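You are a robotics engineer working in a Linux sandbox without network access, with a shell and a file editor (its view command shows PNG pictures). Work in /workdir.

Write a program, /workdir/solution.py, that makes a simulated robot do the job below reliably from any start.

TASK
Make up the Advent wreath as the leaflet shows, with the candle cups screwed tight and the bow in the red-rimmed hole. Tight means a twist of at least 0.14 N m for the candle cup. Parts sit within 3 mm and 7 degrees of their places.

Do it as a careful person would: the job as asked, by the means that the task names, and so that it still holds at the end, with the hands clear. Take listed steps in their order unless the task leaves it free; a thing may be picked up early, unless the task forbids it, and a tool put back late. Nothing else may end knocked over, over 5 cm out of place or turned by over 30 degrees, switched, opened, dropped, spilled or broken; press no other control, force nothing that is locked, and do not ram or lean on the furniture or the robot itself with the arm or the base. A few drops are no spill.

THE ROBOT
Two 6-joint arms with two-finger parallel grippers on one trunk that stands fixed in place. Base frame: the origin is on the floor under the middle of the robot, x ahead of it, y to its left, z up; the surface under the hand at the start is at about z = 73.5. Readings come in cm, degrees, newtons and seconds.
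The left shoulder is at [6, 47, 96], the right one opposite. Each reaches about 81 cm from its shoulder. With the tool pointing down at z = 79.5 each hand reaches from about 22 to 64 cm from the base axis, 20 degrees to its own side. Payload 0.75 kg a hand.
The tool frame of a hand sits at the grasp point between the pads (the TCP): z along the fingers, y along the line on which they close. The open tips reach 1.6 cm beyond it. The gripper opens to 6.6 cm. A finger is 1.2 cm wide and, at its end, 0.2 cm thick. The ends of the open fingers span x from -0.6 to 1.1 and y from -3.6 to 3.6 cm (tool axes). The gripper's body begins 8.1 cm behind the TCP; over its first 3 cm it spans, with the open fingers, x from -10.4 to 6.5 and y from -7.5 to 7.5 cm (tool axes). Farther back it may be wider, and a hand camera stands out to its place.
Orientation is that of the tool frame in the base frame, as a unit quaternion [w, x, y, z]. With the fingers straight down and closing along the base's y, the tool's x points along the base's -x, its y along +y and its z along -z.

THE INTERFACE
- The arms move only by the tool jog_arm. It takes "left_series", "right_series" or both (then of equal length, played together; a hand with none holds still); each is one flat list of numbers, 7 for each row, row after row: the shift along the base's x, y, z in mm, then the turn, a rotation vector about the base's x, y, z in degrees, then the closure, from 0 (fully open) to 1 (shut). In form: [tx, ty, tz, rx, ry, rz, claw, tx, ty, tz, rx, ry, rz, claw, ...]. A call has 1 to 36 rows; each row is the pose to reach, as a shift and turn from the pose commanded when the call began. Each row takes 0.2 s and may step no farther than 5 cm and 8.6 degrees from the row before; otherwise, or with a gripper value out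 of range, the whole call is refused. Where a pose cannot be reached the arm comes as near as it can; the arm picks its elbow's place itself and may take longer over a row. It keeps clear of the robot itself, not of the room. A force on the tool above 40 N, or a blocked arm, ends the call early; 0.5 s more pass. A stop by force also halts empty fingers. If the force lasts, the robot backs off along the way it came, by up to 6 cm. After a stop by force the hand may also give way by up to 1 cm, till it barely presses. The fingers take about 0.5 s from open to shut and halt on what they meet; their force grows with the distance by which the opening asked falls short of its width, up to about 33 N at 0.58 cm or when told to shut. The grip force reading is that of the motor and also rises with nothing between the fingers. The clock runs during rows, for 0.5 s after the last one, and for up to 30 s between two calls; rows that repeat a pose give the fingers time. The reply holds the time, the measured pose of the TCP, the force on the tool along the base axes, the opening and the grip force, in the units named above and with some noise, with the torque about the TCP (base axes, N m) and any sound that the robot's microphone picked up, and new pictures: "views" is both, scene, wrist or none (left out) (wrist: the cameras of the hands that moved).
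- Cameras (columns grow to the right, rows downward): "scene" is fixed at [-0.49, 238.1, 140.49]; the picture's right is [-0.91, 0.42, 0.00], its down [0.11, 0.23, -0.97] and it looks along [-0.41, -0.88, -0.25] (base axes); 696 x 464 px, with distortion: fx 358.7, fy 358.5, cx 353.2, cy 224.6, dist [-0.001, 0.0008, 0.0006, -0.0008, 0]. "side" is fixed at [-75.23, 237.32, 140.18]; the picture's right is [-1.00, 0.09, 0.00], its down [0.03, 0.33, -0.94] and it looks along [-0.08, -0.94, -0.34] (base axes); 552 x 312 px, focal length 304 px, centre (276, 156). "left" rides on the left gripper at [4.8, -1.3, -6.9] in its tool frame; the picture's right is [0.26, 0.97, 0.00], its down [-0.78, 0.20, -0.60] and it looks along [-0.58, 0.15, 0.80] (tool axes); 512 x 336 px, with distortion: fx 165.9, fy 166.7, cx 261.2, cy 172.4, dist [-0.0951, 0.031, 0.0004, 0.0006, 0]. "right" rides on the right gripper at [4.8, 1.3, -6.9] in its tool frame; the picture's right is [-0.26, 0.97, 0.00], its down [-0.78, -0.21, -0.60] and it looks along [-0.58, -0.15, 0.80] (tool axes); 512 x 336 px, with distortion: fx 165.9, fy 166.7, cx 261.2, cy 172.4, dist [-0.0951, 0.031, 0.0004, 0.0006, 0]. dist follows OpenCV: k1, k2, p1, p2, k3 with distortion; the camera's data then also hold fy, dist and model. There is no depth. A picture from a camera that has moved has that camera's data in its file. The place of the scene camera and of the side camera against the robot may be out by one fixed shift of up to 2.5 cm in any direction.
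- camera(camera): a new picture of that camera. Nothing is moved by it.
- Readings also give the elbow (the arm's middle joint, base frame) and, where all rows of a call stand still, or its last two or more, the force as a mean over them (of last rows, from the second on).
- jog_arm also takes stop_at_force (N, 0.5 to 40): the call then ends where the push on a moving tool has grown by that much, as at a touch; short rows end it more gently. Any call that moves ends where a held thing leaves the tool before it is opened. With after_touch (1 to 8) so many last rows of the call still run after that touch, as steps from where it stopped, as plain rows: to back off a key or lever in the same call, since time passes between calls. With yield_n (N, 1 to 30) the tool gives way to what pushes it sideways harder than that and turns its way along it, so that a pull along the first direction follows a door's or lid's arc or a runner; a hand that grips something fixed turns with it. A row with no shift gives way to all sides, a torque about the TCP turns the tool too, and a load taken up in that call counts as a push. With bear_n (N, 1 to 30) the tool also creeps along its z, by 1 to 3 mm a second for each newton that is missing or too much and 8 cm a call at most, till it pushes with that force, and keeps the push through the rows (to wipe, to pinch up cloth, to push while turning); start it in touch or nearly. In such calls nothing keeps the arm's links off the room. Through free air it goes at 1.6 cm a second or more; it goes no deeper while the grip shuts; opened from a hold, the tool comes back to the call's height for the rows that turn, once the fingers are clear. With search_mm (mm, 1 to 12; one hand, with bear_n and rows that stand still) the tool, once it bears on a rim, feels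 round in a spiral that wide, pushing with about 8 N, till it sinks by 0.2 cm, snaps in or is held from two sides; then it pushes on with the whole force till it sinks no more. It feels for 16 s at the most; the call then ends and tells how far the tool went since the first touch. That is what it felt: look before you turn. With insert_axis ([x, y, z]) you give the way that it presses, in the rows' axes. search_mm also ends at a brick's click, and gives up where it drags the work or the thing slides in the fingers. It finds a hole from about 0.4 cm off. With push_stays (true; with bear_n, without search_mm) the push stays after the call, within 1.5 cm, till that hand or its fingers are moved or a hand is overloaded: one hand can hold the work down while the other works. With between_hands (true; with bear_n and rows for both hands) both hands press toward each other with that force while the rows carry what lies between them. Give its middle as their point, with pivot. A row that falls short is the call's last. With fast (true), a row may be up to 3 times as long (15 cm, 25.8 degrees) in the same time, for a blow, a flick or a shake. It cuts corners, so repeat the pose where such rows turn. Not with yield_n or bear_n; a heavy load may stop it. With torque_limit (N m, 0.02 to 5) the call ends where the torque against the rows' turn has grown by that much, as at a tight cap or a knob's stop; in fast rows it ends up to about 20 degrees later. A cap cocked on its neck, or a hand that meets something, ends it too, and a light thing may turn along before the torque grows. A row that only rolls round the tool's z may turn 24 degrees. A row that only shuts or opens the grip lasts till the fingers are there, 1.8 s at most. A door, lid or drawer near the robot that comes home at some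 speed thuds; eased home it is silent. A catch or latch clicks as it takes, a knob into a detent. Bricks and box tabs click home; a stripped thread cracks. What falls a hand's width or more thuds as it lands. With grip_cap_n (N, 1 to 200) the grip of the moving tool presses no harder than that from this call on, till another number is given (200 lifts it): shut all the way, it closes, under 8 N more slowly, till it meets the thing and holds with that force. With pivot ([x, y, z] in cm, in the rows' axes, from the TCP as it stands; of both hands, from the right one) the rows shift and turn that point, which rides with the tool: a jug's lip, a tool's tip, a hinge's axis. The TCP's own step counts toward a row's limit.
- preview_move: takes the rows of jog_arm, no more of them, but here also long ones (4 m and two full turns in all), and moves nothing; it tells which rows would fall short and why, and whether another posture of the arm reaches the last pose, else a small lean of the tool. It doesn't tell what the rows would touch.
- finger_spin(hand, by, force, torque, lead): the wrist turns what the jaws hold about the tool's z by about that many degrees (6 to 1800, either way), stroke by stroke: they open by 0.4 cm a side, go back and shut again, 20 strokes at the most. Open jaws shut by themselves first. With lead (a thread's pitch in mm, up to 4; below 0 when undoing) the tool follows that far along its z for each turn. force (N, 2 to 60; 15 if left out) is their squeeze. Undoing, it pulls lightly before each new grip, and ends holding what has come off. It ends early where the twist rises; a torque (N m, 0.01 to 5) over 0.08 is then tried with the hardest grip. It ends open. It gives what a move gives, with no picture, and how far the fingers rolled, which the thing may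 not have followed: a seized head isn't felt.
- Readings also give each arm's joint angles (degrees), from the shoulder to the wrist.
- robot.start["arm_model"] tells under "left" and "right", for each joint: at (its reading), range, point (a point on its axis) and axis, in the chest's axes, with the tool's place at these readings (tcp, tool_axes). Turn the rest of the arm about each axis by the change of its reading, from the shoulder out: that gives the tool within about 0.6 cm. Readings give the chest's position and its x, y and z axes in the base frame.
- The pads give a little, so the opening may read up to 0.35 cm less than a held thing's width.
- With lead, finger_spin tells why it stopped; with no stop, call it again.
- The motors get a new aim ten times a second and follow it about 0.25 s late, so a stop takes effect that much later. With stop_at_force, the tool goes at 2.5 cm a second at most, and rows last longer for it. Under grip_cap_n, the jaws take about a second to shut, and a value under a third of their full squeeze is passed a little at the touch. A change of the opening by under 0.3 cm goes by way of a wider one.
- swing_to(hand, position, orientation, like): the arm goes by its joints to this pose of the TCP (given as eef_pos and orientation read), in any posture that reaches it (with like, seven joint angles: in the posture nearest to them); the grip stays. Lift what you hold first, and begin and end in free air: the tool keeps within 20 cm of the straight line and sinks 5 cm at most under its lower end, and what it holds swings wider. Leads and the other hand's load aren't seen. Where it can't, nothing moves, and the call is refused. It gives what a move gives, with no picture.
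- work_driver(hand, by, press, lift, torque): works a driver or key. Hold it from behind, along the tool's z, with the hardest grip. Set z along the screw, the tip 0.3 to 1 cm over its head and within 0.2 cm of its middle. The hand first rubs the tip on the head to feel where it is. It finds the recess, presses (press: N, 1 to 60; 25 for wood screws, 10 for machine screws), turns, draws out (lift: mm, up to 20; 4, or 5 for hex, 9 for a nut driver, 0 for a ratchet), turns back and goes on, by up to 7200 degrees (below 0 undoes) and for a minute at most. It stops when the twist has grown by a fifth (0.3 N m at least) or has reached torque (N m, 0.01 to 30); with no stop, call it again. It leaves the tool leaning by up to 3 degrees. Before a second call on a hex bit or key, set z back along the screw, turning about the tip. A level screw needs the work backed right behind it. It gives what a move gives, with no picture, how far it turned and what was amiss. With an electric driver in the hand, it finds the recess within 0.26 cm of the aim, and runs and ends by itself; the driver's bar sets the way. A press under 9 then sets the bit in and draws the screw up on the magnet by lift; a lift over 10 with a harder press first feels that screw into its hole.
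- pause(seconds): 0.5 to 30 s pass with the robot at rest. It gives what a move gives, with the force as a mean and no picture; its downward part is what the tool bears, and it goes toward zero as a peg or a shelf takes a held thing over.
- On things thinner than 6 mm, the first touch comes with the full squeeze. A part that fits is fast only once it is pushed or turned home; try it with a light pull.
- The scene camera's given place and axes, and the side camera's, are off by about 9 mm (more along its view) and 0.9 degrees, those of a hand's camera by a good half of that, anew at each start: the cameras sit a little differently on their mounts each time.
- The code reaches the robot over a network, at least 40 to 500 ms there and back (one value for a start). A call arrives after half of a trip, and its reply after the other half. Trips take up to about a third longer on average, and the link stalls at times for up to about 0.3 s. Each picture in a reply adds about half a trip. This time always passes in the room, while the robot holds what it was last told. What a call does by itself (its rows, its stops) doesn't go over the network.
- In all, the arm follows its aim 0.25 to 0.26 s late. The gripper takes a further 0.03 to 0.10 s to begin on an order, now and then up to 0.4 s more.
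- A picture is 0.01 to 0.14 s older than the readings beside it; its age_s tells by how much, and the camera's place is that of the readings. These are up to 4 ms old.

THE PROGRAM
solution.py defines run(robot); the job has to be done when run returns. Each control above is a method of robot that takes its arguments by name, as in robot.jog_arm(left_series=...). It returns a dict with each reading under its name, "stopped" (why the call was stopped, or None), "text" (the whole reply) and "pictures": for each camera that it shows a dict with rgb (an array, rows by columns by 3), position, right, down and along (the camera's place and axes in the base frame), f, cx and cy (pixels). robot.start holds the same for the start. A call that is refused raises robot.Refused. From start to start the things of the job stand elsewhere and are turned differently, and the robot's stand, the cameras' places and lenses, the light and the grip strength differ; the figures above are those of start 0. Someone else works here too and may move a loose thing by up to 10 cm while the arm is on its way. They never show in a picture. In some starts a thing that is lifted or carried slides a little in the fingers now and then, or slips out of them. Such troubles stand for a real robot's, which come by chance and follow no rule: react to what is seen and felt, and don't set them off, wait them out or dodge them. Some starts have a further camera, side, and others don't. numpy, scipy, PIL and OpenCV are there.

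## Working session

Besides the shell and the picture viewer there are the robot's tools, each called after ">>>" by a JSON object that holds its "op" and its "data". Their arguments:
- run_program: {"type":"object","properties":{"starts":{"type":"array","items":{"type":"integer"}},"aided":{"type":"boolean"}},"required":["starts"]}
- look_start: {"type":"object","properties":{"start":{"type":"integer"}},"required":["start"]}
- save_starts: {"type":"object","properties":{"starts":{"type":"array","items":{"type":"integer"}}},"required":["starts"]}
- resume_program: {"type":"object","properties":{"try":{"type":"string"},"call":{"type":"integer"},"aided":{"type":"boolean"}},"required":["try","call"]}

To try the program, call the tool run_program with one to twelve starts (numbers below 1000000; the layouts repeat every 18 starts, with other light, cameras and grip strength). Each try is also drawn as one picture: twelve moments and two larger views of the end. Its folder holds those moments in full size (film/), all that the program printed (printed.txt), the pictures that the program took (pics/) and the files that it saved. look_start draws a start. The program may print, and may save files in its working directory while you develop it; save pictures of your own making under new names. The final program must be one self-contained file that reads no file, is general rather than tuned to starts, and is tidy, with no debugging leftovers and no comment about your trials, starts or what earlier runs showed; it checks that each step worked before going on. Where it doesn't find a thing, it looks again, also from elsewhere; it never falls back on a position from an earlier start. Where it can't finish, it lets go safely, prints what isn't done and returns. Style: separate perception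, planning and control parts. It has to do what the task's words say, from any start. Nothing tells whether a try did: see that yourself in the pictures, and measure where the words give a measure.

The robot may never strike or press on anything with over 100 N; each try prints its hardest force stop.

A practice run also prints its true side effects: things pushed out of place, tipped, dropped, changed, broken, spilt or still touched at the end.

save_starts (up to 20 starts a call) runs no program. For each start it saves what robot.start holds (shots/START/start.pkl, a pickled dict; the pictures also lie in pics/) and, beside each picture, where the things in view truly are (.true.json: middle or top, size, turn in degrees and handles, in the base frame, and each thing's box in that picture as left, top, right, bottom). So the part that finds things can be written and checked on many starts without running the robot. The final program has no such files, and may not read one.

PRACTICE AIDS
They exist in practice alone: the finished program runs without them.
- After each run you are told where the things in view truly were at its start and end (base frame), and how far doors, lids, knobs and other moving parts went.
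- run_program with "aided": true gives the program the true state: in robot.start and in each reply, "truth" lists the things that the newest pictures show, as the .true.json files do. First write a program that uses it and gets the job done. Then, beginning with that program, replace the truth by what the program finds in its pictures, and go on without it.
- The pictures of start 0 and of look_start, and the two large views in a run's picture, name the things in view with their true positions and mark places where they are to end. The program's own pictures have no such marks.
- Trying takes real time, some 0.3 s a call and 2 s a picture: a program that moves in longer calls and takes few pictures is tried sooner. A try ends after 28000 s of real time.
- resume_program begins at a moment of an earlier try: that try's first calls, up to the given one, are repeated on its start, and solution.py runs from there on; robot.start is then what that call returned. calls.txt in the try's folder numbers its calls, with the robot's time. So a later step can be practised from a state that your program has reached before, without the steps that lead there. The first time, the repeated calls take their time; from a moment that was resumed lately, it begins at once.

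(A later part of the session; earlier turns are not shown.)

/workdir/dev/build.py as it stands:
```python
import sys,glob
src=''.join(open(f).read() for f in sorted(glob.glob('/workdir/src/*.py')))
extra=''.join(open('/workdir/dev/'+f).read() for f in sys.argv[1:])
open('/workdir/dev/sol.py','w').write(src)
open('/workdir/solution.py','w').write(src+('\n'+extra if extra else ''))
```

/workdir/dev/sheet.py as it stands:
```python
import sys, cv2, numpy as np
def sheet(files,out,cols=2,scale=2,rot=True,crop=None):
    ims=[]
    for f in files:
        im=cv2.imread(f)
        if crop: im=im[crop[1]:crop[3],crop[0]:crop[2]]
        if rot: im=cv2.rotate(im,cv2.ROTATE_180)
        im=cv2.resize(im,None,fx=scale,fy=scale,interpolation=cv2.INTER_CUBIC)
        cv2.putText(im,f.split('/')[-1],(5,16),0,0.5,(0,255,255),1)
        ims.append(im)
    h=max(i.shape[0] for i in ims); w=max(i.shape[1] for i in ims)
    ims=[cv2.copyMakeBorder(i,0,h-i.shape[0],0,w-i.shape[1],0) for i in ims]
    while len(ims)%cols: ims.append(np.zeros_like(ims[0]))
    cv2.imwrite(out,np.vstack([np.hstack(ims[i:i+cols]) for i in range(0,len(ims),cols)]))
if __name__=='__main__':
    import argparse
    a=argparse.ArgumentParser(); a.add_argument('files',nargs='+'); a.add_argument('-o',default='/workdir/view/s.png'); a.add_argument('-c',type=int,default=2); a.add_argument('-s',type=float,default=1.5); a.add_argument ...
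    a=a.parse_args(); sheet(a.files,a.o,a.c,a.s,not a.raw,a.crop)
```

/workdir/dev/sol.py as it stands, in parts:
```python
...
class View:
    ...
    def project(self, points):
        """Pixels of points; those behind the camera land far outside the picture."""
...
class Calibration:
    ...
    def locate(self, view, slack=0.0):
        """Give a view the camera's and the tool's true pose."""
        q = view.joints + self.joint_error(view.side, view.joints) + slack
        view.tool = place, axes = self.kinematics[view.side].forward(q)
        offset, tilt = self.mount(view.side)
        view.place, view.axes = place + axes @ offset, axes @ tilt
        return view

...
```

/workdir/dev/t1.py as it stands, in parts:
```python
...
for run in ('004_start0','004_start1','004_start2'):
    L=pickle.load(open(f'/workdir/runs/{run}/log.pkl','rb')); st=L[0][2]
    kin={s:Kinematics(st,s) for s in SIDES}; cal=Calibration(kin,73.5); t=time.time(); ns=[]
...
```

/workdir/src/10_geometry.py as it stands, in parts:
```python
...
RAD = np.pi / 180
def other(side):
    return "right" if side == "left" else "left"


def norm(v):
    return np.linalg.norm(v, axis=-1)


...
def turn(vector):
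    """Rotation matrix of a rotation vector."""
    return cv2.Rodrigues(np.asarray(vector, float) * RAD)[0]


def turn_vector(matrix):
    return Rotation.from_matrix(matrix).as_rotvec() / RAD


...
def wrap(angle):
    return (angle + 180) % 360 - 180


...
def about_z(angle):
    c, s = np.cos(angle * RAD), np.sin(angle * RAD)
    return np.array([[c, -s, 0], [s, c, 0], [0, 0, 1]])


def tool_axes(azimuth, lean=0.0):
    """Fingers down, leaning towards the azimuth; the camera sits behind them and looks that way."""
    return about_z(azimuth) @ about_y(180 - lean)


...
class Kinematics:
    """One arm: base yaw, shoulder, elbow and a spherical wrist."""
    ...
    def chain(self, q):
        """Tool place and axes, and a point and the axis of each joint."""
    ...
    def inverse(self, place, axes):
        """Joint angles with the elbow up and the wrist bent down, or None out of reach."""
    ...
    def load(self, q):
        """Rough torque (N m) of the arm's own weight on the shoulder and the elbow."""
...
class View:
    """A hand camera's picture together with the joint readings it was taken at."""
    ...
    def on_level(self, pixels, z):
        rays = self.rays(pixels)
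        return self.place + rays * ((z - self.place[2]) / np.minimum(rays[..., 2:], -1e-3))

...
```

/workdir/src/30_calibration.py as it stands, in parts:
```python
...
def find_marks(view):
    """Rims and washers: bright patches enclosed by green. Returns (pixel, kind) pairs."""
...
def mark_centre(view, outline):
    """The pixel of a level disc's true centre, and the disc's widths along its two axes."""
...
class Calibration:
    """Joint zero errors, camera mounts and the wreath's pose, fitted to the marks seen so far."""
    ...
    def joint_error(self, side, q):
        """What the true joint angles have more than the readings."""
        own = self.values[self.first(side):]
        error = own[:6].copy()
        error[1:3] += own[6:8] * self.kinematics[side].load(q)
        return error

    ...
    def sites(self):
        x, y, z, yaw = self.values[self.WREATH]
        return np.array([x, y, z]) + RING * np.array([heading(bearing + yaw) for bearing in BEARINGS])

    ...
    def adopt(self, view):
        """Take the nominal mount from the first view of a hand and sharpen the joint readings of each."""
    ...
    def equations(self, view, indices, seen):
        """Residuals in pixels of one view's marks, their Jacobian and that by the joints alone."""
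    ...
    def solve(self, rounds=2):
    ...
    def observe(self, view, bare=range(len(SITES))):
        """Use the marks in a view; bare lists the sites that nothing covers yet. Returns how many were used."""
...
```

```bash
cd /workdir; cat > src/60_control.py <<'E'


# ======================================================================
# Control: moving the arms in true coordinates
# ======================================================================

OPEN = 6.6


class Arms:
    """Turns true joint paths into rows, allowing for zero errors, sag and the joints' dead band."""

    SAG = np.array([0.17, 0.15])
    DEAD_BAND = np.array([0.28, 0.5, 0.4, 0.12, 0.12, 0.2])
    ROWS = 36

    def __init__(self, robot, kinematics, calibration):
        self.robot, self.kinematics, self.calibration = robot, kinematics, calibration
        self.reply = robot.start
        self.aim = {side: self.reading(side) for side in SIDES}
        self.claw = dict.fromkeys(SIDES, 0.0)

    def reading(self, side):
        """Joint readings, sharpened by the finer reading of the tool's place."""
        q = np.array(self.reply[side + "_joint angles"], float)[Kinematics.MOVING]
        place, _, pivots, spins = self.kinematics[side].chain(q)
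        jacobian = np.cross(spins, place - pivots).T * RAD
        miss = np.array(self.reply[side + "_eef_pos"]) - place
        return q + jacobian.T @ np.linalg.solve(jacobian @ jacobian.T + 0.1 * np.eye(3), miss)

    def joints(self, side):
        q = self.reading(side)
        return q + self.calibration.joint_error(side, q)

    def pose(self, side):
        return self.kinematics[side].forward(self.joints(side))

    def gap(self, side):
        return self.reply[side + "_finger_gap"]

    def force(self, side):
        return np.array(self.reply[side + "_wrist_force"])

    def sag(self, side, q):
        return np.r_[0, self.SAG * self.kinematics[side].load(q), 0, 0, 0]

    def take(self, reply):
        """Keep a reply and hold the idea of the commanded joints consistent with it."""
        self.reply = reply
        for side in SIDES:
            q = self.reading(side)
            rest = q - self.sag(side, q)
            room = self.DEAD_BAND + 0.35
            self.aim[side] = np.clip(self.aim[side], rest - room, rest + room)
        return reply

    def views(self, reply=None):
        pictures = (reply or self.reply)["pictures"]
        return {side: self.calibration.adopt(View(pictures[side], side, self.reading(side), self.gap(side)))
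                for side in SIDES if side in pictures}

    def look(self, side):
        reply = self.robot.camera(camera=side)
        if side + "_joint angles" in reply:
            self.take(reply)
        return self.views(reply)[side]

    def commands(self, side, path):
        """Commanded joints that bring the true joints along a path."""
        q = self.reading(side)
        slack = np.clip(self.aim[side] - q + self.sag(side, q), -self.DEAD_BAND - 0.35, self.DEAD_BAND + 0.35)
        commands = []
        for true in path:
            wanted = true - self.calibration.joint_error(side, true)
            step = wanted - q
            share = np.clip(np.abs(step) / 0.12, 0, 1)
            slack = slack + share * (np.sign(step) * self.DEAD_BAND - slack)
            q = wanted
            commands.append(q - self.sag(side, q) + slack)
        return commands

    def subdivide(self, side, commands, pace):
        """Add commands in between so that no row is longer than the pace allows."""
        forward = self.kinematics[side].forward
        dense, previous = [], self.aim[side]
        for q in commands:
            fine = np.linspace(previous, q, 2 + int(np.abs(q - previous).max() / 2))
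            poses = [forward(point) for point in fine]
            cost = np.cumsum([0] + [max(norm(b[0] - a[0]) / 4.5, norm(turn_vector(b[1] @ a[1].T)) / 7.8,
                                        np.abs(fine[1] - fine[0]).max() / 10) / pace
                                    for a, b in zip(poses, poses[1:])]) + 1e-6 * np.arange(len(fine))
            shares = np.interp(np.linspace(0, cost[-1], 1 + int(np.ceil(cost[-1])))[1:], cost,
                               np.linspace(0, 1, len(fine)))
            dense += [previous + share * (q - previous) for share in shares]
            previous = q
        return dense

    def follow(self, paths, pace=1.0, settle=1, picture=False, **options):
        """Run true joint paths, one for each hand given. Returns False if the move was stopped."""
        queue = {side: self.subdivide(side, self.commands(side, path), pace) for side, path in paths.items()}
        length = max(len(commands) for commands in queue.values()) + settle
        queue = {side: commands + commands[-1:] * (length - len(commands)) for side, commands in queue.items()}
        for first in range(0, length, 20):
            series = {}
            for side, commands in queue.items():
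                forward = self.kinematics[side].forward
                origin, axes = forward(self.aim[side])
                series[side + "_series"] = [
                    float(value) for place, turned in map(forward, commands[first:first + 20])
                    for value in (*(10 * (place - origin)), *turn_vector(turned @ axes.T), self.claw[side])]
                self.aim[side] = commands[first:first + 20][-1]
            if picture and first + 20 >= length:
                options["views"] = "wrist"
            if self.take(self.robot.jog_arm(**series, **options))["stopped"]:
                return False
        return True

    def line(self, side, place, axes=None, step=1.5):
        """True joint path along a straight line from the present pose, or None if it leaves the reach."""
        origin, start = self.pose(side)
        spin = np.zeros(3) if axes is None else turn_vector(axes @ start.T)
        count = int(np.ceil(max(norm(place - origin) / step, norm(spin) / 6, 1e-3)))
        path, previous = [], self.joints(side)
        for share in np.arange(1, count + 1) / count:
            q = self.kinematics[side].inverse(origin + share * (place - origin), turn(share * spin) @ start)
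            if q is None:
                return None
            previous = previous + wrap(q - previous)
            path.append(previous)
        return path

    def nudge(self, side, shift=(0, 0, 0), spin=(0, 0, 0), rows=1, hold=0, **options):
        """Plain rows from the commanded pose, for work in contact."""
        shift, spin = np.asarray(shift, float), np.asarray(spin, float)
        shares = np.minimum(np.arange(1, rows + hold + 1) / rows, 1)
        series = [float(value) for share in shares for value in (*(10 * share * shift), *(share * spin),
                                                                  self.claw[side])]
        place, axes = self.kinematics[side].forward(self.aim[side])
        aim = self.kinematics[side].inverse(place + shift, turn(spin) @ axes)
        if aim is not None:
            self.aim[side] = self.aim[side] + wrap(aim - self.aim[side])
        return self.take(self.robot.jog_arm(**{side + "_series": series}, **options))

    def set_gap(self, side, gap, hold=1, **options):
        self.claw[side] = float(np.clip(1 - gap / OPEN, 0, 1))
        return self.nudge(side, hold=hold, **options)
E
cat > dev/rec.py <<'E'

import pickle as _pk, traceback as _tb
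np.set_printoptions(precision=2,suppress=True,linewidth=200)
_LOG=open('dev.log','w')
def log(*a): print(*a,file=_LOG,flush=True)
class Rec:
    def __init__(s,robot):
        s._r=robot; s.start=robot.start; s.Refused=robot.Refused; s.log=[('start',{},robot.start)]
    def __getattr__(s,n):
        f=getattr(s._r,n)
        def g(**kw):
            r=f(**kw); s.log.append((n,kw,r)); return r
        return g
    def dump(s): _pk.dump(s.log,open('log.pkl','wb'))
def brief(r,side):
    skip=('left_','right_','chest','time','left joints','right joints')
    return f"t={r.get('time')} stop={r['stopped']} F={r.get(side+'_wrist_force')} T={r.get(side+'_wrist_torque')} gap={r.get(side+'_finger_gap')} gf={r.get(side+'_grasp_force')} | "+' / '.join(l for l in r['text'].split('\n') if not l.startswith(skip))[:400]
def setup(robot,start=None):
    start=start or robot.start
    kin={s:Kinematics(start,s) for s in SIDES}; cal=Calibration(kin,73.5); arms=Arms(robot,kin,cal)
    return kin,cal,arms
def goto(arms,s,p,R,**kw):
    q=arms.kinematics[s].inverse(np.array(p,float),R); assert q is not None,('unreach',p)
    return arms.follow({s:[q]},**kw)
def slide(arms,s,p,R=None,**kw):
    return arms.follow({s:arms.line(s,np.array(p,float),R)},**kw)
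def home(arms,s):
    sg=1 if s=='left' else -1
    goto(arms,s,[28,sg*36,102],tool_axes(0))
def calibrate(cal,arms):
    for v in arms.views().values(): cal.observe(v)
    c=cal.values[:3].copy()
    for s,sg in (('left',1),('right',-1)):
        home(arms,other(s)); arms.claw[s]=0.6
        for dx,dy,z,yaw,lean,roll in ((-5,8,98,0,0,0),(-5,8,96,-110,0,0),(-7,3,93,45,0,0),(-10,4,90,-30,20,0),(-2,-1,92,-50,28,0),(-6,14,94,0,0,-25),(-11,6,95,0,0,20)):
            goto(arms,s,[c[0]+dx,c[1]+sg*dy,z],about_z(sg*yaw)@turn([sg*roll,0,0])@tool_axes(0,lean),picture=True,settle=2)
            log(s,cal.observe(arms.views()[s]))
    home(arms,'right')
    log('cal',cal.values[:4],cal.values[4:].reshape(2,-1),[round(np.abs(cal.equations(*s)[0]).max(),1) for s in cal.sightings])
def run(robot):
    robot=Rec(robot)
    try: exp(robot)
    except Exception: log(_tb.format_exc()); print(_tb.format_exc()[-600:])
    finally: robot.dump()
E
cat > dev/e1.py <<'E'
def exp(robot):
    kin,cal,arms=setup(robot); calibrate(cal,arms); c=cal.values[:3].copy()
    # gripper shape: the left hand looks at the right one
    arms.claw['right']=0; arms.claw['left']=0
    P=np.array([36,-12,100.])
    goto(arms,'right',P,tool_axes(0))
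    for cp in ([33,8,101],):
      goto(arms,'left',cp,tool_axes(-85,62))
      for yaw in (0,45,90,135,180,-45):
        goto(arms,'right',P,tool_axes(yaw),settle=2); v=arms.look('left'); log('shape',len(robot.log)-1,arms.pose('right')[0],v.place)
    goto(arms,'left',[30,12,90],tool_axes(-75,85))
    for yaw in (0,90):
        goto(arms,'right',P,tool_axes(yaw),settle=2); v=arms.look('left'); log('shape',len(robot.log)-1)
    log(robot.log[-1][2].keys())
    home(arms,'left')
    # close-ups
    arms.claw['right']=0.
    for p,az,lean in (([29.9,-22.6,79],30,0),([29.9,-22.6,79],120,0),([31,-26,79],-60,20),([29.2,-33.8,82],0,0),([27,-33.8,80],0,50),([37.1,-53,78.5],-20,0),([61,-41,79],0,30)):
        p=np.array(p); goto(arms,'right',p+[0,0,10],tool_axes(az,lean)); slide(arms,'right',p,tool_axes(az,lean),picture=True,settle=2); log('close',len(robot.log)-1,arms.pose('right')[0]-p); slide(arms,'right',p+[0,0,10])
    home(arms,'right')
    S=cal.sites()
    for p,az,lean in ((S[1]+[0,0,3],-40,0),(S[1]+[1,-1,3],-60,50),(S[3]+[0,0,2.5],-40,0),([38,14.2,80],-40,0),([37,15,78.5],-10,50),([49,23,83],0,60)):
        p=np.array(p); goto(arms,'left',p+[0,0,12],tool_axes(az,lean)); slide(arms,'left',p,tool_axes(az,lean),picture=True,settle=2); log('close',len(robot.log)-1,arms.pose('left')[0]-p); slide(arms,'left',p+[0,0,12])
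    # is the wreath loose?
    arms.claw['left']=1
    goto(arms,'left',c+[-3,3,10],tool_axes(-40)); slide(arms,'left',c+[-3,3,-0.5],tool_axes(-40),picture=True,settle=2)
    for i in range(3):
        r=arms.nudge('left',[-1.5,1.5,0],rows=4,stop_at_force=12); log(arms.pose('left')[0],brief(r,'left'))
        if r['stopped']: break
    slide(arms,'left',c+[-3,3,-0.5],tool_axes(-40),picture=True,settle=2)
    slide(arms,'left',c+[-3,3,15],tool_axes(-40),picture=True,settle=2)
    v=arms.views()['left']; log([v.on_level(mark_centre(v,o)[0],c[2]) for o,k in find_marks(v)]); log(S)
    _pk.dump(cal.values,open('cal.pkl','wb'))
E
cd dev; python3 build.py rec.py e1.py
```

```text
(no output)
```

>>> {"op": "run_program", "data": {"starts": [0]}}

```text
start 0: the program ran to its end; ended at 21 s after 8 calls; force stops 0; side effects: none; picture: runs/006_start0/film.png
truly, at the start (base frame, cm): pink candle middle [53.6, 21.2, 81.2], turned -90.0 degrees; purple candle middle [53.6, 32.4, 81.2], turned -90.0 degrees; purple candle middle [53.6, 26.8, 81.2], turned -90.0 degrees; purple candle middle [53.6, 15.6, 81.2], turned -90.0 degrees; pine cone pick middle [29.9, -22.6, 75.9], turned -63.0 degrees; pine cone pick middle [59.0, -34.2, 75.9], turned 48.0 degrees; pine cone pick middle [36.3, -57.5, 75.0], turned 36.0 degrees; pine cone pick middle [37.9, -21.2, 75.9], turned 105.0 degrees; red bauble pick middle [63.8, -41.1, 75.6], turned 0.0 degrees; red bauble pick middle [47.2, -38.3, 75.6], turned -129.0 degrees; gold bauble pick middle [69.9, -34.8, 75.6], turned 13.0 degrees; gold bauble pick middle [37.1, -54.9, 75.3], turned 67.0 degrees; bow pick middle [29.2, -33.8, 77.0], turned 162.0 degrees; candle cup middle [40.5, 35.7, 76.0],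 turned -146.0 degrees; candle cup middle [37.5, 23.2, 76.0], turned -84.0 degrees; candle cup middle [38.0, 14.2, 76.0], turned 171.0 degrees
truly, at the end (base frame, cm): pink candle middle [53.6, 21.2, 81.2], turned -90.0 degrees; purple candle middle [53.6, 32.4, 81.2], turned -90.0 degrees; purple candle middle [53.6, 26.8, 81.2], turned -90.0 degrees; purple candle middle [53.6, 15.6, 81.2], turned -90.0 degrees; pine cone pick middle [29.9, -22.6, 75.9], turned -63.0 degrees; pine cone pick middle [59.0, -34.2, 75.9], turned 48.0 degrees; pine cone pick middle [36.3, -57.5, 75.0], turned 36.0 degrees; pine cone pick middle [37.9, -21.2, 75.9], turned 105.0 degrees; red bauble pick middle [63.8, -41.1, 75.6], turned 0.0 degrees; red bauble pick middle [47.2, -38.3, 75.6], turned -129.0 degrees; gold bauble pick middle [69.9, -34.8, 75.6], turned 13.0 degrees; gold bauble pick middle [37.1, -54.9, 75.3], turned 67.0 degrees; bow pick middle [29.2, -33.8, 77.0], turned 162.0 degrees; candle cup middle [40.5, 35.7, 76.0], turned -146.0 degrees; candle cup middle [37.5, 23.2, 76.0], turned -84.0 degrees; candle cup middle [38.0, 14.2, 76.0], turned 171.0 degrees
~~~~~~~~~^^^^^^^^^^
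  File "solution.py", line 605, in calibrate
    goto(arms,s,[c[0]+dx,c[1]+sg*dy,z],about_z(sg*yaw)@turn([sg*roll,0,0])@tool_axes(0,lean),picture=True,settle=2)
    ~~~~^^^^^^^^^^^^^^^^^^^^^^^^^^^^^^^^^^^^^^^^^^^^^^^^^^^^^^^^^^^^^^^^^^^^^^^^^^^^^^^^^^^^^^^^^^^^^^^^^^^^^^^^^^^
  File "solution.py", line 592, in goto
    q=arms.kinematics[s].inverse(np.array(p,float),R); assert q is not None,('unreach',p)
                                                              ^^^^^^^^^^^^^
AssertionError: ('unreach', [np.float64(30.30616036866052), np.float64(0.7874514135905057), 95])
```

```bash
cd /workdir; cat runs/006_start0/dev.log; ls runs/006_start0/pics/*.png | tail -26 | xargs -n1 basename | tr '\n' ' '
```

```text
left 11
left 9
left 8
left 7
left 8
left 9
Traceback (most recent call last):
  File "solution.py", line 611, in run
    try: exp(robot)
         ~~~^^^^^^^
  File "solution.py", line 615, in exp
    kin,cal,arms=setup(robot); calibrate(cal,arms); c=cal.values[:3].copy()
                               ~~~~~~~~~^^^^^^^^^^
  File "solution.py", line 605, in calibrate
    goto(arms,s,[c[0]+dx,c[1]+sg*dy,z],about_z(sg*yaw)@turn([sg*roll,0,0])@tool_axes(0,lean),picture=True,settle=2)
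    ~~~~^^^^^^^^^^^^^^^^^^^^^^^^^^^^^^^^^^^^^^^^^^^^^^^^^^^^^^^^^^^^^^^^^^^^^^^^^^^^^^^^^^^^^^^^^^^^^^^^^^^^^^^^^^^
  File "solution.py", line 592, in goto
    q=arms.kinematics[s].inverse(np.array(p,float),R); assert q is not None,('unreach',p)
                                                              ^^^^^^^^^^^^^
AssertionError: ('unreach', [np.float64(30.30616036866052), np.float64(0.7874514135905057), 95])

000_left.png 000_right.png 000_scene.png 000_side.png 002_left.png 003_left.png 006_left.png 008_left.png 009_left.png 011_left.png 
```

```bash
cd /workdir/dev; sed -i 's/(-11,6,95,0,0,20)/(-12,14,95,0,0,18)/' rec.py; python3 - <<'E'
s=open('rec.py').read()
s=s.replace("""q=arms.kinematics[s].inverse(np.array(p,float),R); assert q is not None,('unreach',p)""","""q=arms.kinematics[s].inverse(np.array(p,float),R)
    if q is None: log('UNREACH',p); q=arms.joints(s)""")
s=s.replace("print(_tb.format_exc()[-600:])","print(_tb.format_exc()[-200:])")
open('rec.py','w').write(s)
E
python3 build.py rec.py e1.py
```

```text
(no output)
```

>>> {"op": "run_program", "data": {"starts": [0]}}

```text
start 0: the program ran to its end; ended at 205 s after 87 calls; force stops 0; side effects: none; picture: runs/007_start0/film.png
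truly, at the start (base frame, cm): pink candle middle [53.6, 21.2, 81.2], turned -90.0 degrees; purple candle middle [53.6, 32.4, 81.2], turned -90.0 degrees; purple candle middle [53.6, 26.8, 81.2], turned -90.0 degrees; purple candle middle [53.6, 15.6, 81.2], turned -90.0 degrees; pine cone pick middle [29.9, -22.6, 75.9], turned -63.0 degrees; pine cone pick middle [59.0, -34.2, 75.9], turned 48.0 degrees; pine cone pick middle [36.3, -57.5, 75.0], turned 36.0 degrees; pine cone pick middle [37.9, -21.2, 75.9], turned 105.0 degrees; red bauble pick middle [63.8, -41.1, 75.6], turned 0.0 degrees; red bauble pick middle [47.2, -38.3, 75.6], turned -129.0 degrees; gold bauble pick middle [69.9, -34.8, 75.6], turned 13.0 degrees; gold bauble pick middle [37.1, -54.9, 75.3], turned 67.0 degrees; bow pick middle [29.2, -33.8, 77.0], turned 162.0 degrees; candle cup middle [40.5, 35.7, 76.0], turned -146.0 degrees; candle cup middle [37.5, 23.2, 76.0], turned -84.0 degrees; candle cup middle [38.0, 14.2, 76.0], turned 171.0 degrees
truly, at the end (base frame, cm): pink candle middle [53.6, 21.2, 81.2], turned -90.0 degrees; purple candle middle [53.6, 32.4, 81.2], turned -90.0 degrees; purple candle middle [53.6, 26.8, 81.2], turned -90.0 degrees; purple candle middle [53.6, 15.6, 81.2], turned -90.0 degrees; pine cone pick middle [29.9, -22.6, 75.9], turned -63.0 degrees; pine cone pick middle [59.0, -34.2, 75.9], turned 48.0 degrees; pine cone pick middle [36.3, -57.5, 75.0], turned 36.0 degrees; pine cone pick middle [37.9, -21.2, 75.9], turned 105.0 degrees; red bauble pick middle [63.8, -41.1, 75.6], turned 0.0 degrees; red bauble pick middle [47.2, -38.3, 75.6], turned -129.0 degrees; gold bauble pick middle [69.9, -34.8, 75.6], turned 13.0 degrees; gold bauble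 pick middle [37.1, -54.9, 75.3], turned 67.0 degrees; bow pick middle [29.2, -33.8, 77.0], turned 162.0 degrees; candle cup middle [40.5, 35.7, 76.0], turned -146.0 degrees; candle cup middle [37.5, 23.2, 76.0], turned -84.0 degrees; candle cup middle [38.0, 14.2, 76.0], turned 171.0 degrees
}
                                        ~~~~~~~~~~~~~^^^^^^^^^^^^
  File "solution.py", line 495, in commands
    for true in path:
                ^^^^
TypeError: 'NoneType' object is not iterable
```

```bash
cd /workdir; cat runs/007_start0/dev.log | tail -n +15; ls runs/007_start0/pics/*.png | tail -26 | xargs -n1 basename | tr '\n' ' '
```

```text
cal [41.37 -4.97 77.56  0.14] [[-1.46 -0.4   0.1   2.99  0.36 -0.22  0.03  0.04  0.61 -0.21 -0.48 -0.34 -0.38  0.02]
 [-0.22 -0.26  0.06  1.06 -0.95  1.12  0.01 -0.01  0.22  0.37 -0.55 -0.3   0.25  0.04]] [np.float64(1.3), np.float64(0.7), np.float64(1.0), np.float64(0.3), np.float64(0.5), np.float64(1.5), np.float64(1.2), np.float64(1.0), np.float64(0.8), np.float64(0.4), np.float64(0.4), np.float64(0.4), np.float64(0.8), np.float64(1.0), np.float64(0.4), np.float64(0.4)]
shape 23 [ 35.98 -12.08 100.07] [30.71 16.91 99.75]
shape 25 [ 36.08 -11.88  99.95] [30.79 16.83 99.74]
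shape 27 [ 36.02 -11.97  99.76] [30.8  16.81 99.78]
shape 29 [ 36.04 -11.96 100.03] [30.82 16.79 99.81]
shape 31 [ 35.93 -11.91  99.95] [30.84 16.76 99.83]
shape 34 [ 36.08 -12.07  99.91] [30.89 16.71 99.86]
shape 37
shape 39
dict_keys(['stopped', 'text', 'taken', 'pictures'])
close 43 [ 0.22  0.05 -0.04]
close 46 [ 0.05  0.1  -0.04]
close 50 [ 0.05  0.08 -0.11]
close 53 [ 0.09 -0.03 -0.05]
close 56 [-0.06 -0.07  3.35]
close 59 [ 0.06 -0.02  0.25]
close 62 [-0.02 -0.2   0.21]
close 66 [0.05 0.02 0.16]
close 70 [ 0.25 -0.07  0.28]
close 73 [ 0.15 -0.05  0.12]
close 76 [ 0.17 -0.05  0.46]
close 79 [ 0.02 -0.04  0.11]
close 82 [0.04 0.04 0.01]
[38.16 -1.71 76.58] t=204.2 stop=stopped in row 3 (left hand): the force on the tool changed by as much as was asked; the commanded pose now lies on the row's line, as far along as the tool got F=[-10.7, 17.0, 1.7] T=[-0.11, -0.07, 0.04] gap=0.0 gf=25.3 | stopped in row 3 (left hand): the force on the tool changed by as much as was asked; the commanded pose now lies on the row's line, as far along as the tool got
Traceback (most recent call last):
  File "solution.py", line 612, in run
    try: exp(robot)
         ~~~^^^^^^^
  File "solution.py", line 645, in exp
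    slide(arms,'left',c+[-3,3,15],tool_axes(-40),picture=True,settle=2)
    ~~~~~^^^^^^^^^^^^^^^^^^^^^^^^^^^^^^^^^^^^^^^^^^^^^^^^^^^^^^^^^^^^^^
  File "solution.py", line 596, in slide
    return arms.follow({s:arms.line(s,np.array(p,float),R)},**kw)
           ~~~~~~~~~~~^^^^^^^^^^^^^^^^^^^^^^^^^^^^^^^^^^^^^^^^^^^
  File "solution.py", line 522, in follow
    queue = {side: self.subdivide(side, self.commands(side, path), pace) for side, path in paths.items()}
                                        ~~~~~~~~~~~~~^^^^^^^^^^^^
  File "solution.py", line 495, in commands
    for true in path:
                ^^^^
TypeError: 'NoneType' object is not iterable

022_right.png 023_right.png 025_right.png 032_left.png 034_left.png 036_left.png 039_left.png 041_left.png 045_left.png 049_left.png 052_left.png 057_right.png 061_right.png 067_right.png 071_right.png 075_right.png 079_right.png 083_right.png 088_left.png 093_left.png 097_left.png 101_left.png 105_left.png 108_left.png 112_left.png 114_left.png 
```

```bash
cd /workdir; P=runs/007_start0/pics; python3 dev/sheet.py $P/032_left.png $P/034_left.png $P/036_left.png $P/039_left.png $P/041_left.png $P/045_left.png $P/049_left.png $P/052_left.png -c 4 -s 1.6 --crop 110 0 410 250; python3 - <<'E'
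import pickle
L=pickle.load(open('/workdir/runs/007_start0/log.pkl','rb'))
print(L[56][2]['text']); print(L[23][2]['text'],L[23][2]['taken'])
E
```

```text
time: 126.2
left_eef_pos: [28.68, 36.32, 102.71]
left_orientation: [0.026, 0.013, 0.999, 0.021]
left_wrist_force: [0.5, 0.1, -0.8]
left_wrist_torque: [-0.03, -0.01, -0.07]
left_finger_gap: 6.59
left_grasp_force: 0.1
left_joint angles: [28.0, -21.2, 0.0, 117.8, -3.5, 81.9, 26.8]
left_elbow: [1.49, 49.47, 126.44]
right_eef_pos: [27.14, -33.63, 83.57]
right_orientation: [0.427, -0.014, 0.904, -0.002]
right_wrist_force: [2.0, 1.8, 3.7]
right_wrist_torque: [-0.05, 0.16, 0.03]
right_finger_gap: 6.58
right_grasp_force: 0.1
right_joint angles: [66.6, 3.8, 0.0, 163.8, -103.5, 46.5, 163.0]
right_elbow: [8.97, -39.6, 125.58]
right hand out of reach, approached as far as the arm can: row 5 (row 5: the arm would meet the robot's body; short by 0.6 cm and 0.0 degrees)
right joints allow a turn about the tool's z of: [10.0, 0.0]
chest position: [-0.0, -0.01, 96.01]
chest axes: [[1.0, 0.0, 0.0], [0.0, 1.0, 0.0], [0.0, 0.0, 1.0]]
taken 
```

View /workdir/view/s.png

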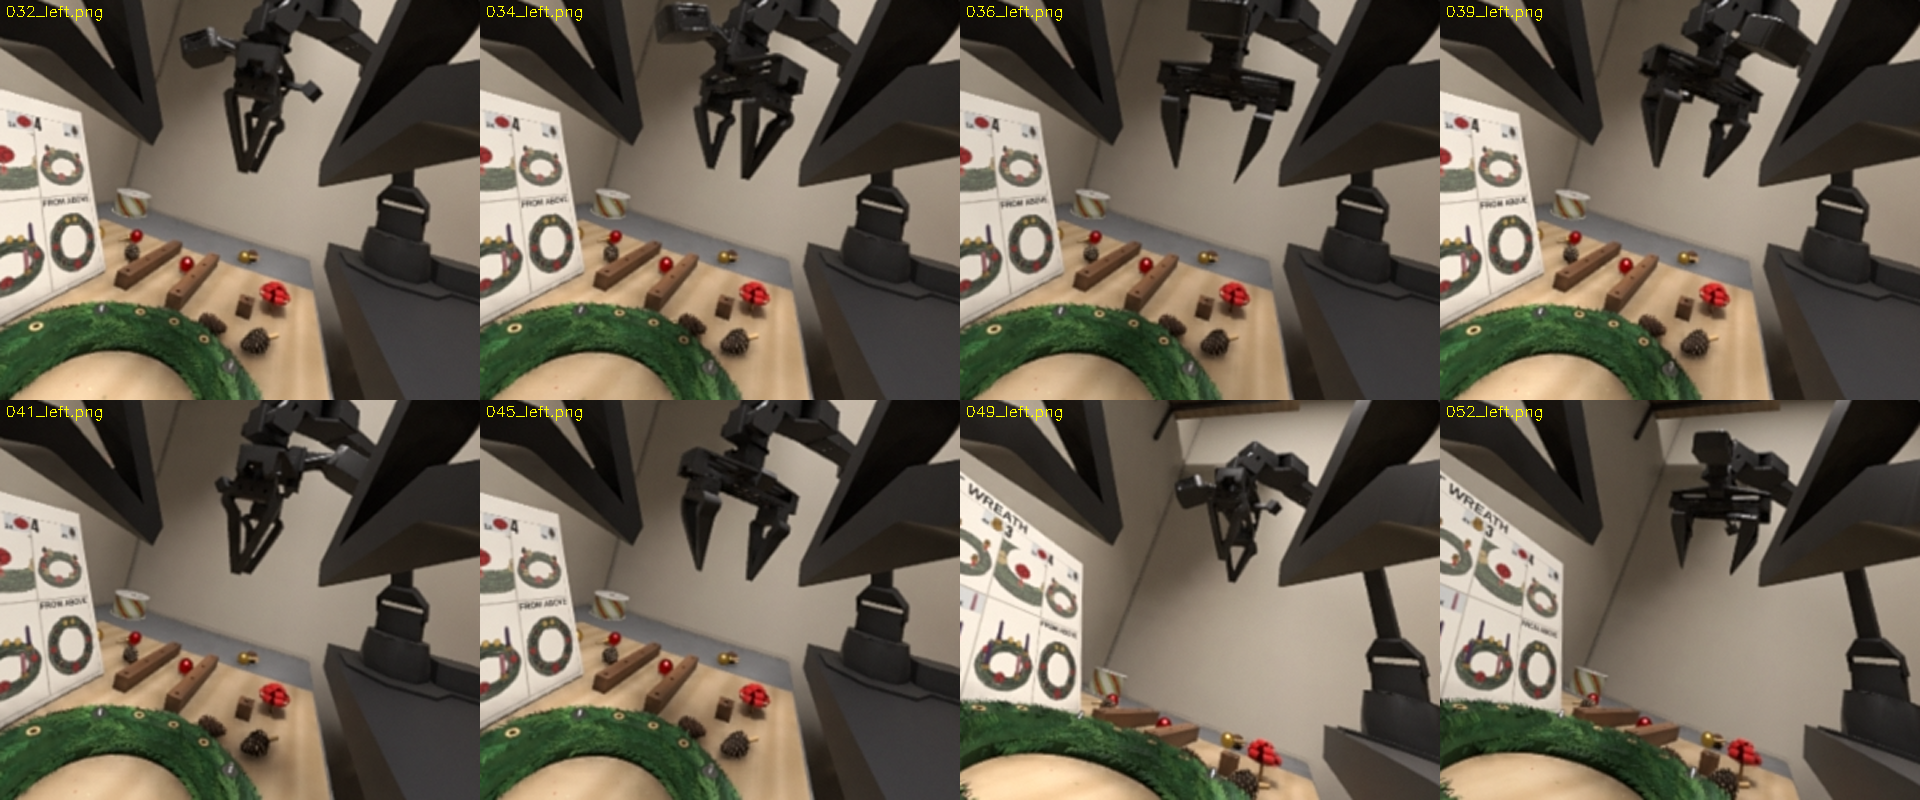

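```bash
cd /workdir/dev; cat > rep.py <<'E'
from sol import *
import pickle
np.set_printoptions(precision=2,suppress=True,linewidth=200)
def replay(run,upto=None,observe=True):
    L=pickle.load(open(f'/workdir/runs/{run}/log.pkl','rb')); st=L[0][2]
    kin={s:Kinematics(st,s) for s in SIDES}; cal=Calibration(kin,73.5)
    class R: start=st
    arms=Arms(R,kin,cal); V=[]
    for i,(n,kw,r) in enumerate(L):
        if 'left_eef_pos' in r: arms.reply=r
        for s,v in arms.views(r).items() if 'pictures' in r else []:
            v.i=i; v.reply=arms.reply; V.append(v)
            if observe and (upto is None or i<=upto): cal.observe(v)
    for v in V: cal.locate(v)
    return L,kin,cal,arms,V
def ortho(v,o,ex,ey,xr,yr,ppc=20,grid=1):
    xs=np.arange(xr[0],xr[1],1/ppc); ys=np.arange(yr[1],yr[0],-1/ppc)
    P=o+xs[None,:,None]*ex+ys[:,None,None]*ey; uv=v.project(P).astype(np.float32)
    im=cv2.remap(v.rgb,uv[...,0],uv[...,1],cv2.INTER_CUBIC)[:,:,::-1].copy(); g=im.copy()
    if grid:
      for x in range(int(np.ceil(xr[0])),int(xr[1])+1,grid): cv2.line(g,(int((x-xr[0])*ppc),0),(int((x-xr[0])*ppc),9999),(0,0,255) if x==0 else (255,255,0) if x%5==0 else (255,0,0))
      for y in range(int(np.ceil(yr[0])),int(yr[1])+1,grid): cv2.line(g,(0,int((yr[1]-y)*ppc)),(9999,int((yr[1]-y)*ppc)),(0,0,255) if y==0 else (255,255,0) if y%5==0 else (255,0,0))
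    return cv2.addWeighted(im,0.75,g,0.25,0)
def tile(ims,cols,out='/workdir/view/s.png'):
    h=max(i.shape[0] for i in ims); w=max(i.shape[1] for i in ims)
    ims=[cv2.copyMakeBorder(i,0,h-i.shape[0]+2,0,w-i.shape[1]+2,0) for i in ims]
    while len(ims)%cols: ims.append(np.zeros_like(ims[0]))
    cv2.imwrite(out,np.vstack([np.hstack(ims[i:i+cols]) for i in range(0,len(ims),cols)]))
E
cat > t2.py <<'E'
from rep import *
L,kin,cal,arms,V=replay('007_start0',20); D={v.i:v for v in V}
ims=[]
for i,pl,off in ((23,'x',0),(31,'x',0),(27,'y',0),(39,'y',0)):
    v=D[i]; arms.reply=v.reply; p,R=arms.pose('right'); print(R.T@(v.place-p))
    if pl=='x': s=np.sign((R.T@(v.place-p))[1]); im=ortho(v,p+R[:,1]*s*3.3*(i==23),R[:,0],-R[:,2],(-12,9),(-3,22),22)
    else: im=ortho(v,p,R[:,1],-R[:,2],(-10,10),(-3,22),22)
    ims.append(cv2.convertScaleAbs(im,alpha=1.6))
tile(ims,4)
def crop(v,P,w,s=5):
    u=v.project(np.array(P)); im=cv2.getRectSubPix(v.rgb,(w,w),(float(u[0]),float(u[1])))
    return cv2.rotate(cv2.resize(im,(380,380),interpolation=cv2.INTER_CUBIC),cv2.ROTATE_180)[:,:,::-1]
S=cal.sites()
tile([crop(D[i],P,w) for i,P,w in ((43,(29.9,-22.6,75.9),130),(46,(29.9,-22.6,75.9),130),(50,(29.9,-22.6,75.9),130),(53,(29.2,-33.8,77),130),(49 if 49 in D else 37,(29.2,-33.8,77),50),(59,(37,-55.5,75.3),130),(62,(63.8,-41.1,75.6),130),(66,S[1],70),(70,S[1],70),(73,S[3],70),(76,(38,14.2,76),100),(79,(38,14.2,76),130))],4,'/workdir/view/s2.png')
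E
python3 t2.py
```

```text
[ 5.33 28.97  0.29]
[ -5.09 -28.67   0.21]
[-28.74   5.42  -0.05]
[-30.91   9.6   15.06]
```

View /workdir/view/s.png

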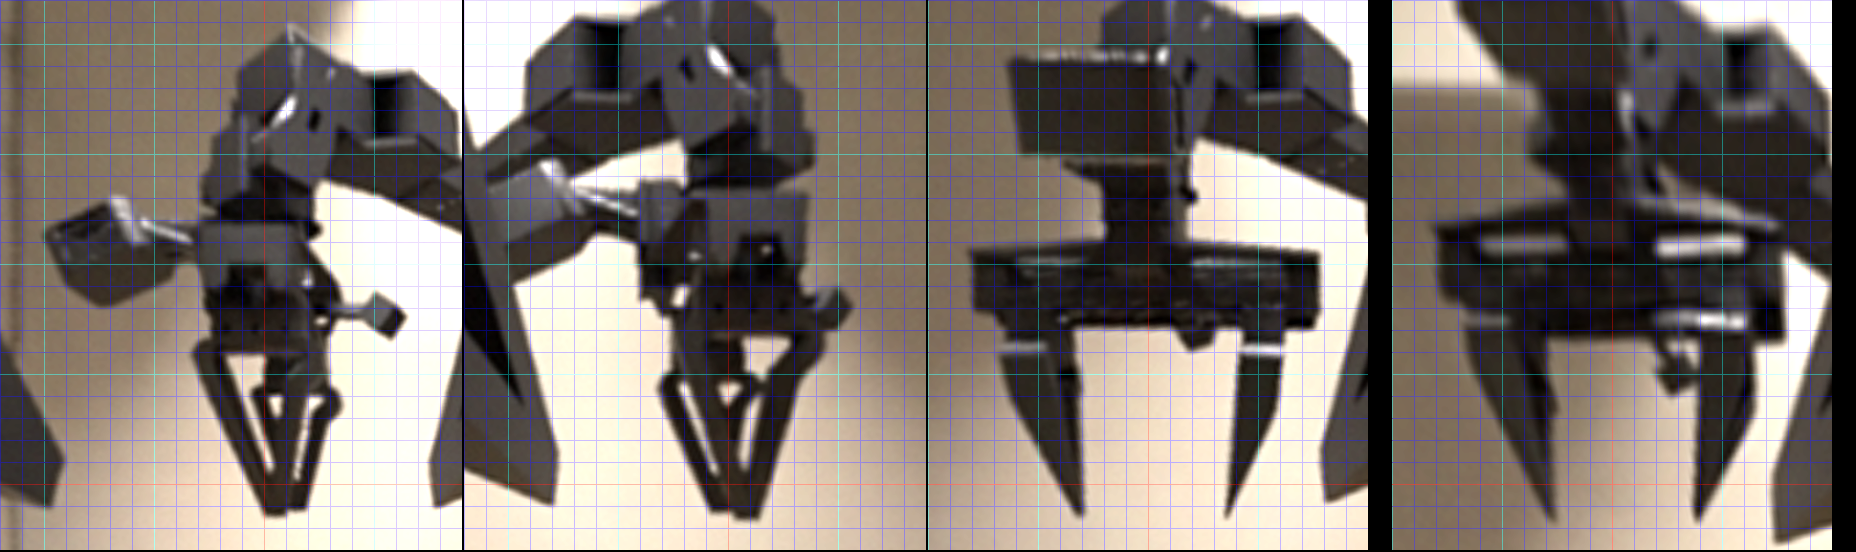

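View /workdir/view/s2.png

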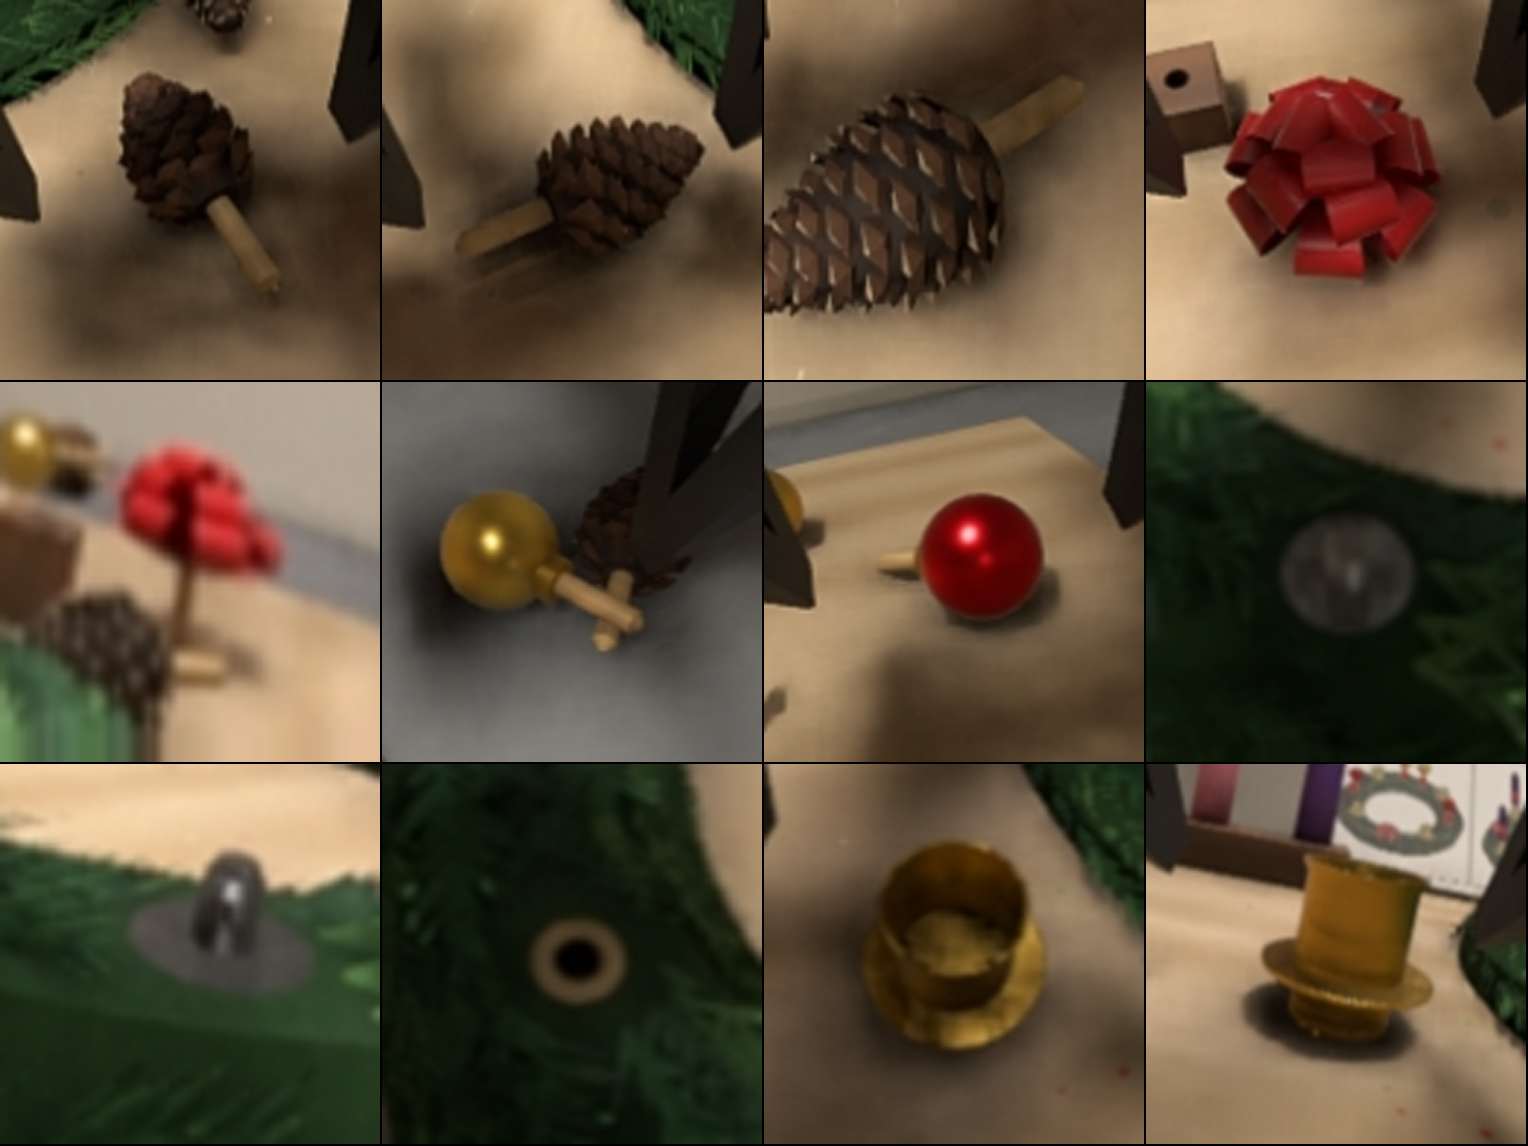

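```bash
cd /workdir
cd dev; cat > e2.py <<'E'
def exp(robot):
    kin,cal,arms=setup(robot); calibrate(cal,arms); c=cal.values[:3].copy(); S=cal.sites(); s='left'
    def st(tag,r): log(tag,len(robot.log)-1,arms.pose(s)[0],brief(r,s))
    for cup,site,off in (([38.0,14.2],1,[0,0,0]),([37.5,23.2],5,[0.25,0.1,0])):
        R=tool_axes(-45 if site==1 else -45, 0 if site==1 else 6)
        p=np.array([*cup,77.6]); arms.claw[s]=0.3
        goto(arms,s,p+[0,0,8],R); slide(arms,s,p,R,pace=0.4,picture=True); st('at cup',arms.reply)
        st('grip',arms.set_gap(s,0,hold=2,grip_cap_n=15))
        slide(arms,s,p+[0,0,8],R,picture=True); st('lift',arms.reply)
        t=S[site]+off
        goto(arms,s,t+[0,0,7.5],R); slide(arms,s,t+[0,0,4.9],R,pace=0.3,picture=True,settle=2); st('over',arms.reply); log(arms.pose(s)[0]-t)
        r=arms.nudge(s,hold=5,bear_n=6,search_mm=4); st('search',r); log(arms.pose(s)[0]-t)
        arms.look(s)
        for k in range(4):
            r=arms.take(robot.finger_spin(hand=s,by=720,force=15,torque=0.2,lead=1.25)); st('spin',r); log(arms.pose(s)[0]-t, arms.joints(s))
            arms.look(s)
            if r['stopped'] or 'twist' in r['text']: break
        log(r['text'])
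        arms.claw[s]=0.3
        slide(arms,s,arms.pose(s)[0]+[0,0,6],picture=True)
    arms.claw['left']=1
    goto(arms,'left',c+[-3,3,10],tool_axes(-40)); slide(arms,'left',c+[-4,3,-0.5],tool_axes(-40),picture=True,settle=2)
    for i in range(5):
        r=arms.nudge('left',[-1.2,0.3,0],rows=2); log(arms.pose('left')[0]-c,brief(r,'left'))
        if r['stopped']: break
    slide(arms,'left',c+[-3,3,-0.5],tool_axes(-40),picture=True,settle=2)
    slide(arms,'left',c+[-5,5,12],tool_axes(-40),picture=True,settle=2)
    v=arms.views()['left']; log(np.array([v.on_level(mark_centre(v,o)[0],c[2]) for o,k in find_marks(v)]).ravel()); log(S.ravel())
E
python3 build.py rec.py e2.py
```

```text
(no output)
```

>>> {"op": "run_program", "data": {"starts": [0]}}

```text
start 0: the program ran to its end; ended at 181 s after 34 calls; force stops 0; side effects: none; picture: runs/008_start0/film.png
truly, at the start (base frame, cm): pink candle middle [53.6, 21.2, 81.2], turned -90.0 degrees; purple candle middle [53.6, 32.4, 81.2], turned -90.0 degrees; purple candle middle [53.6, 26.8, 81.2], turned -90.0 degrees; purple candle middle [53.6, 15.6, 81.2], turned -90.0 degrees; pine cone pick middle [29.9, -22.6, 75.9], turned -63.0 degrees; pine cone pick middle [59.0, -34.2, 75.9], turned 48.0 degrees; pine cone pick middle [36.3, -57.5, 75.0], turned 36.0 degrees; pine cone pick middle [37.9, -21.2, 75.9], turned 105.0 degrees; red bauble pick middle [63.8, -41.1, 75.6], turned 0.0 degrees; red bauble pick middle [47.2, -38.3, 75.6], turned -129.0 degrees; gold bauble pick middle [69.9, -34.8, 75.6], turned 13.0 degrees; gold bauble pick middle [37.1, -54.9, 75.3], turned 67.0 degrees; bow pick middle [29.2, -33.8, 77.0], turned 162.0 degrees; candle cup middle [40.5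, 35.7, 76.0], turned -146.0 degrees; candle cup middle [37.5, 23.2, 76.0], turned -84.0 degrees; candle cup middle [38.0, 14.2, 76.0], turned 171.0 degrees
truly, at the end (base frame, cm): pink candle middle [53.6, 21.2, 81.2], turned -90.0 degrees; purple candle middle [53.6, 32.4, 81.2], turned -90.0 degrees; purple candle middle [53.6, 26.8, 81.2], turned -90.0 degrees; purple candle middle [53.6, 15.6, 81.2], turned -90.0 degrees; pine cone pick middle [29.9, -22.6, 75.9], turned -63.0 degrees; pine cone pick middle [58.9, -34.2, 75.9], turned 48.0 degrees; pine cone pick middle [36.3, -57.5, 75.0], turned 36.0 degrees; pine cone pick middle [37.9, -21.2, 75.9], turned 105.0 degrees; red bauble pick middle [63.8, -41.1, 75.6], turned 0.0 degrees; red bauble pick middle [47.2, -38.3, 75.6], turned -130.0 degrees; gold bauble pick middle [69.9, -34.8, 75.6], turned 13.0 degrees; gold bauble pick middle [37.1, -54.9, 75.3], turned 67.0 degrees; bow pick middle [29.2, -33.8, 77.0], turned 162.0 degrees; candle cup middle [40.5, 35.7, 76.0], turned -146.0 degrees; candle cup middle [37.5, 23.2, 76.0], turned -84.0 degrees; candle cup middle [32.6, 3.5, 79.4], turned 11.0 degrees
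    return self._answer()
           ~~~~~~~~~~~~^^
Refused: row 1 steps farther than a row can; nothing moved
```

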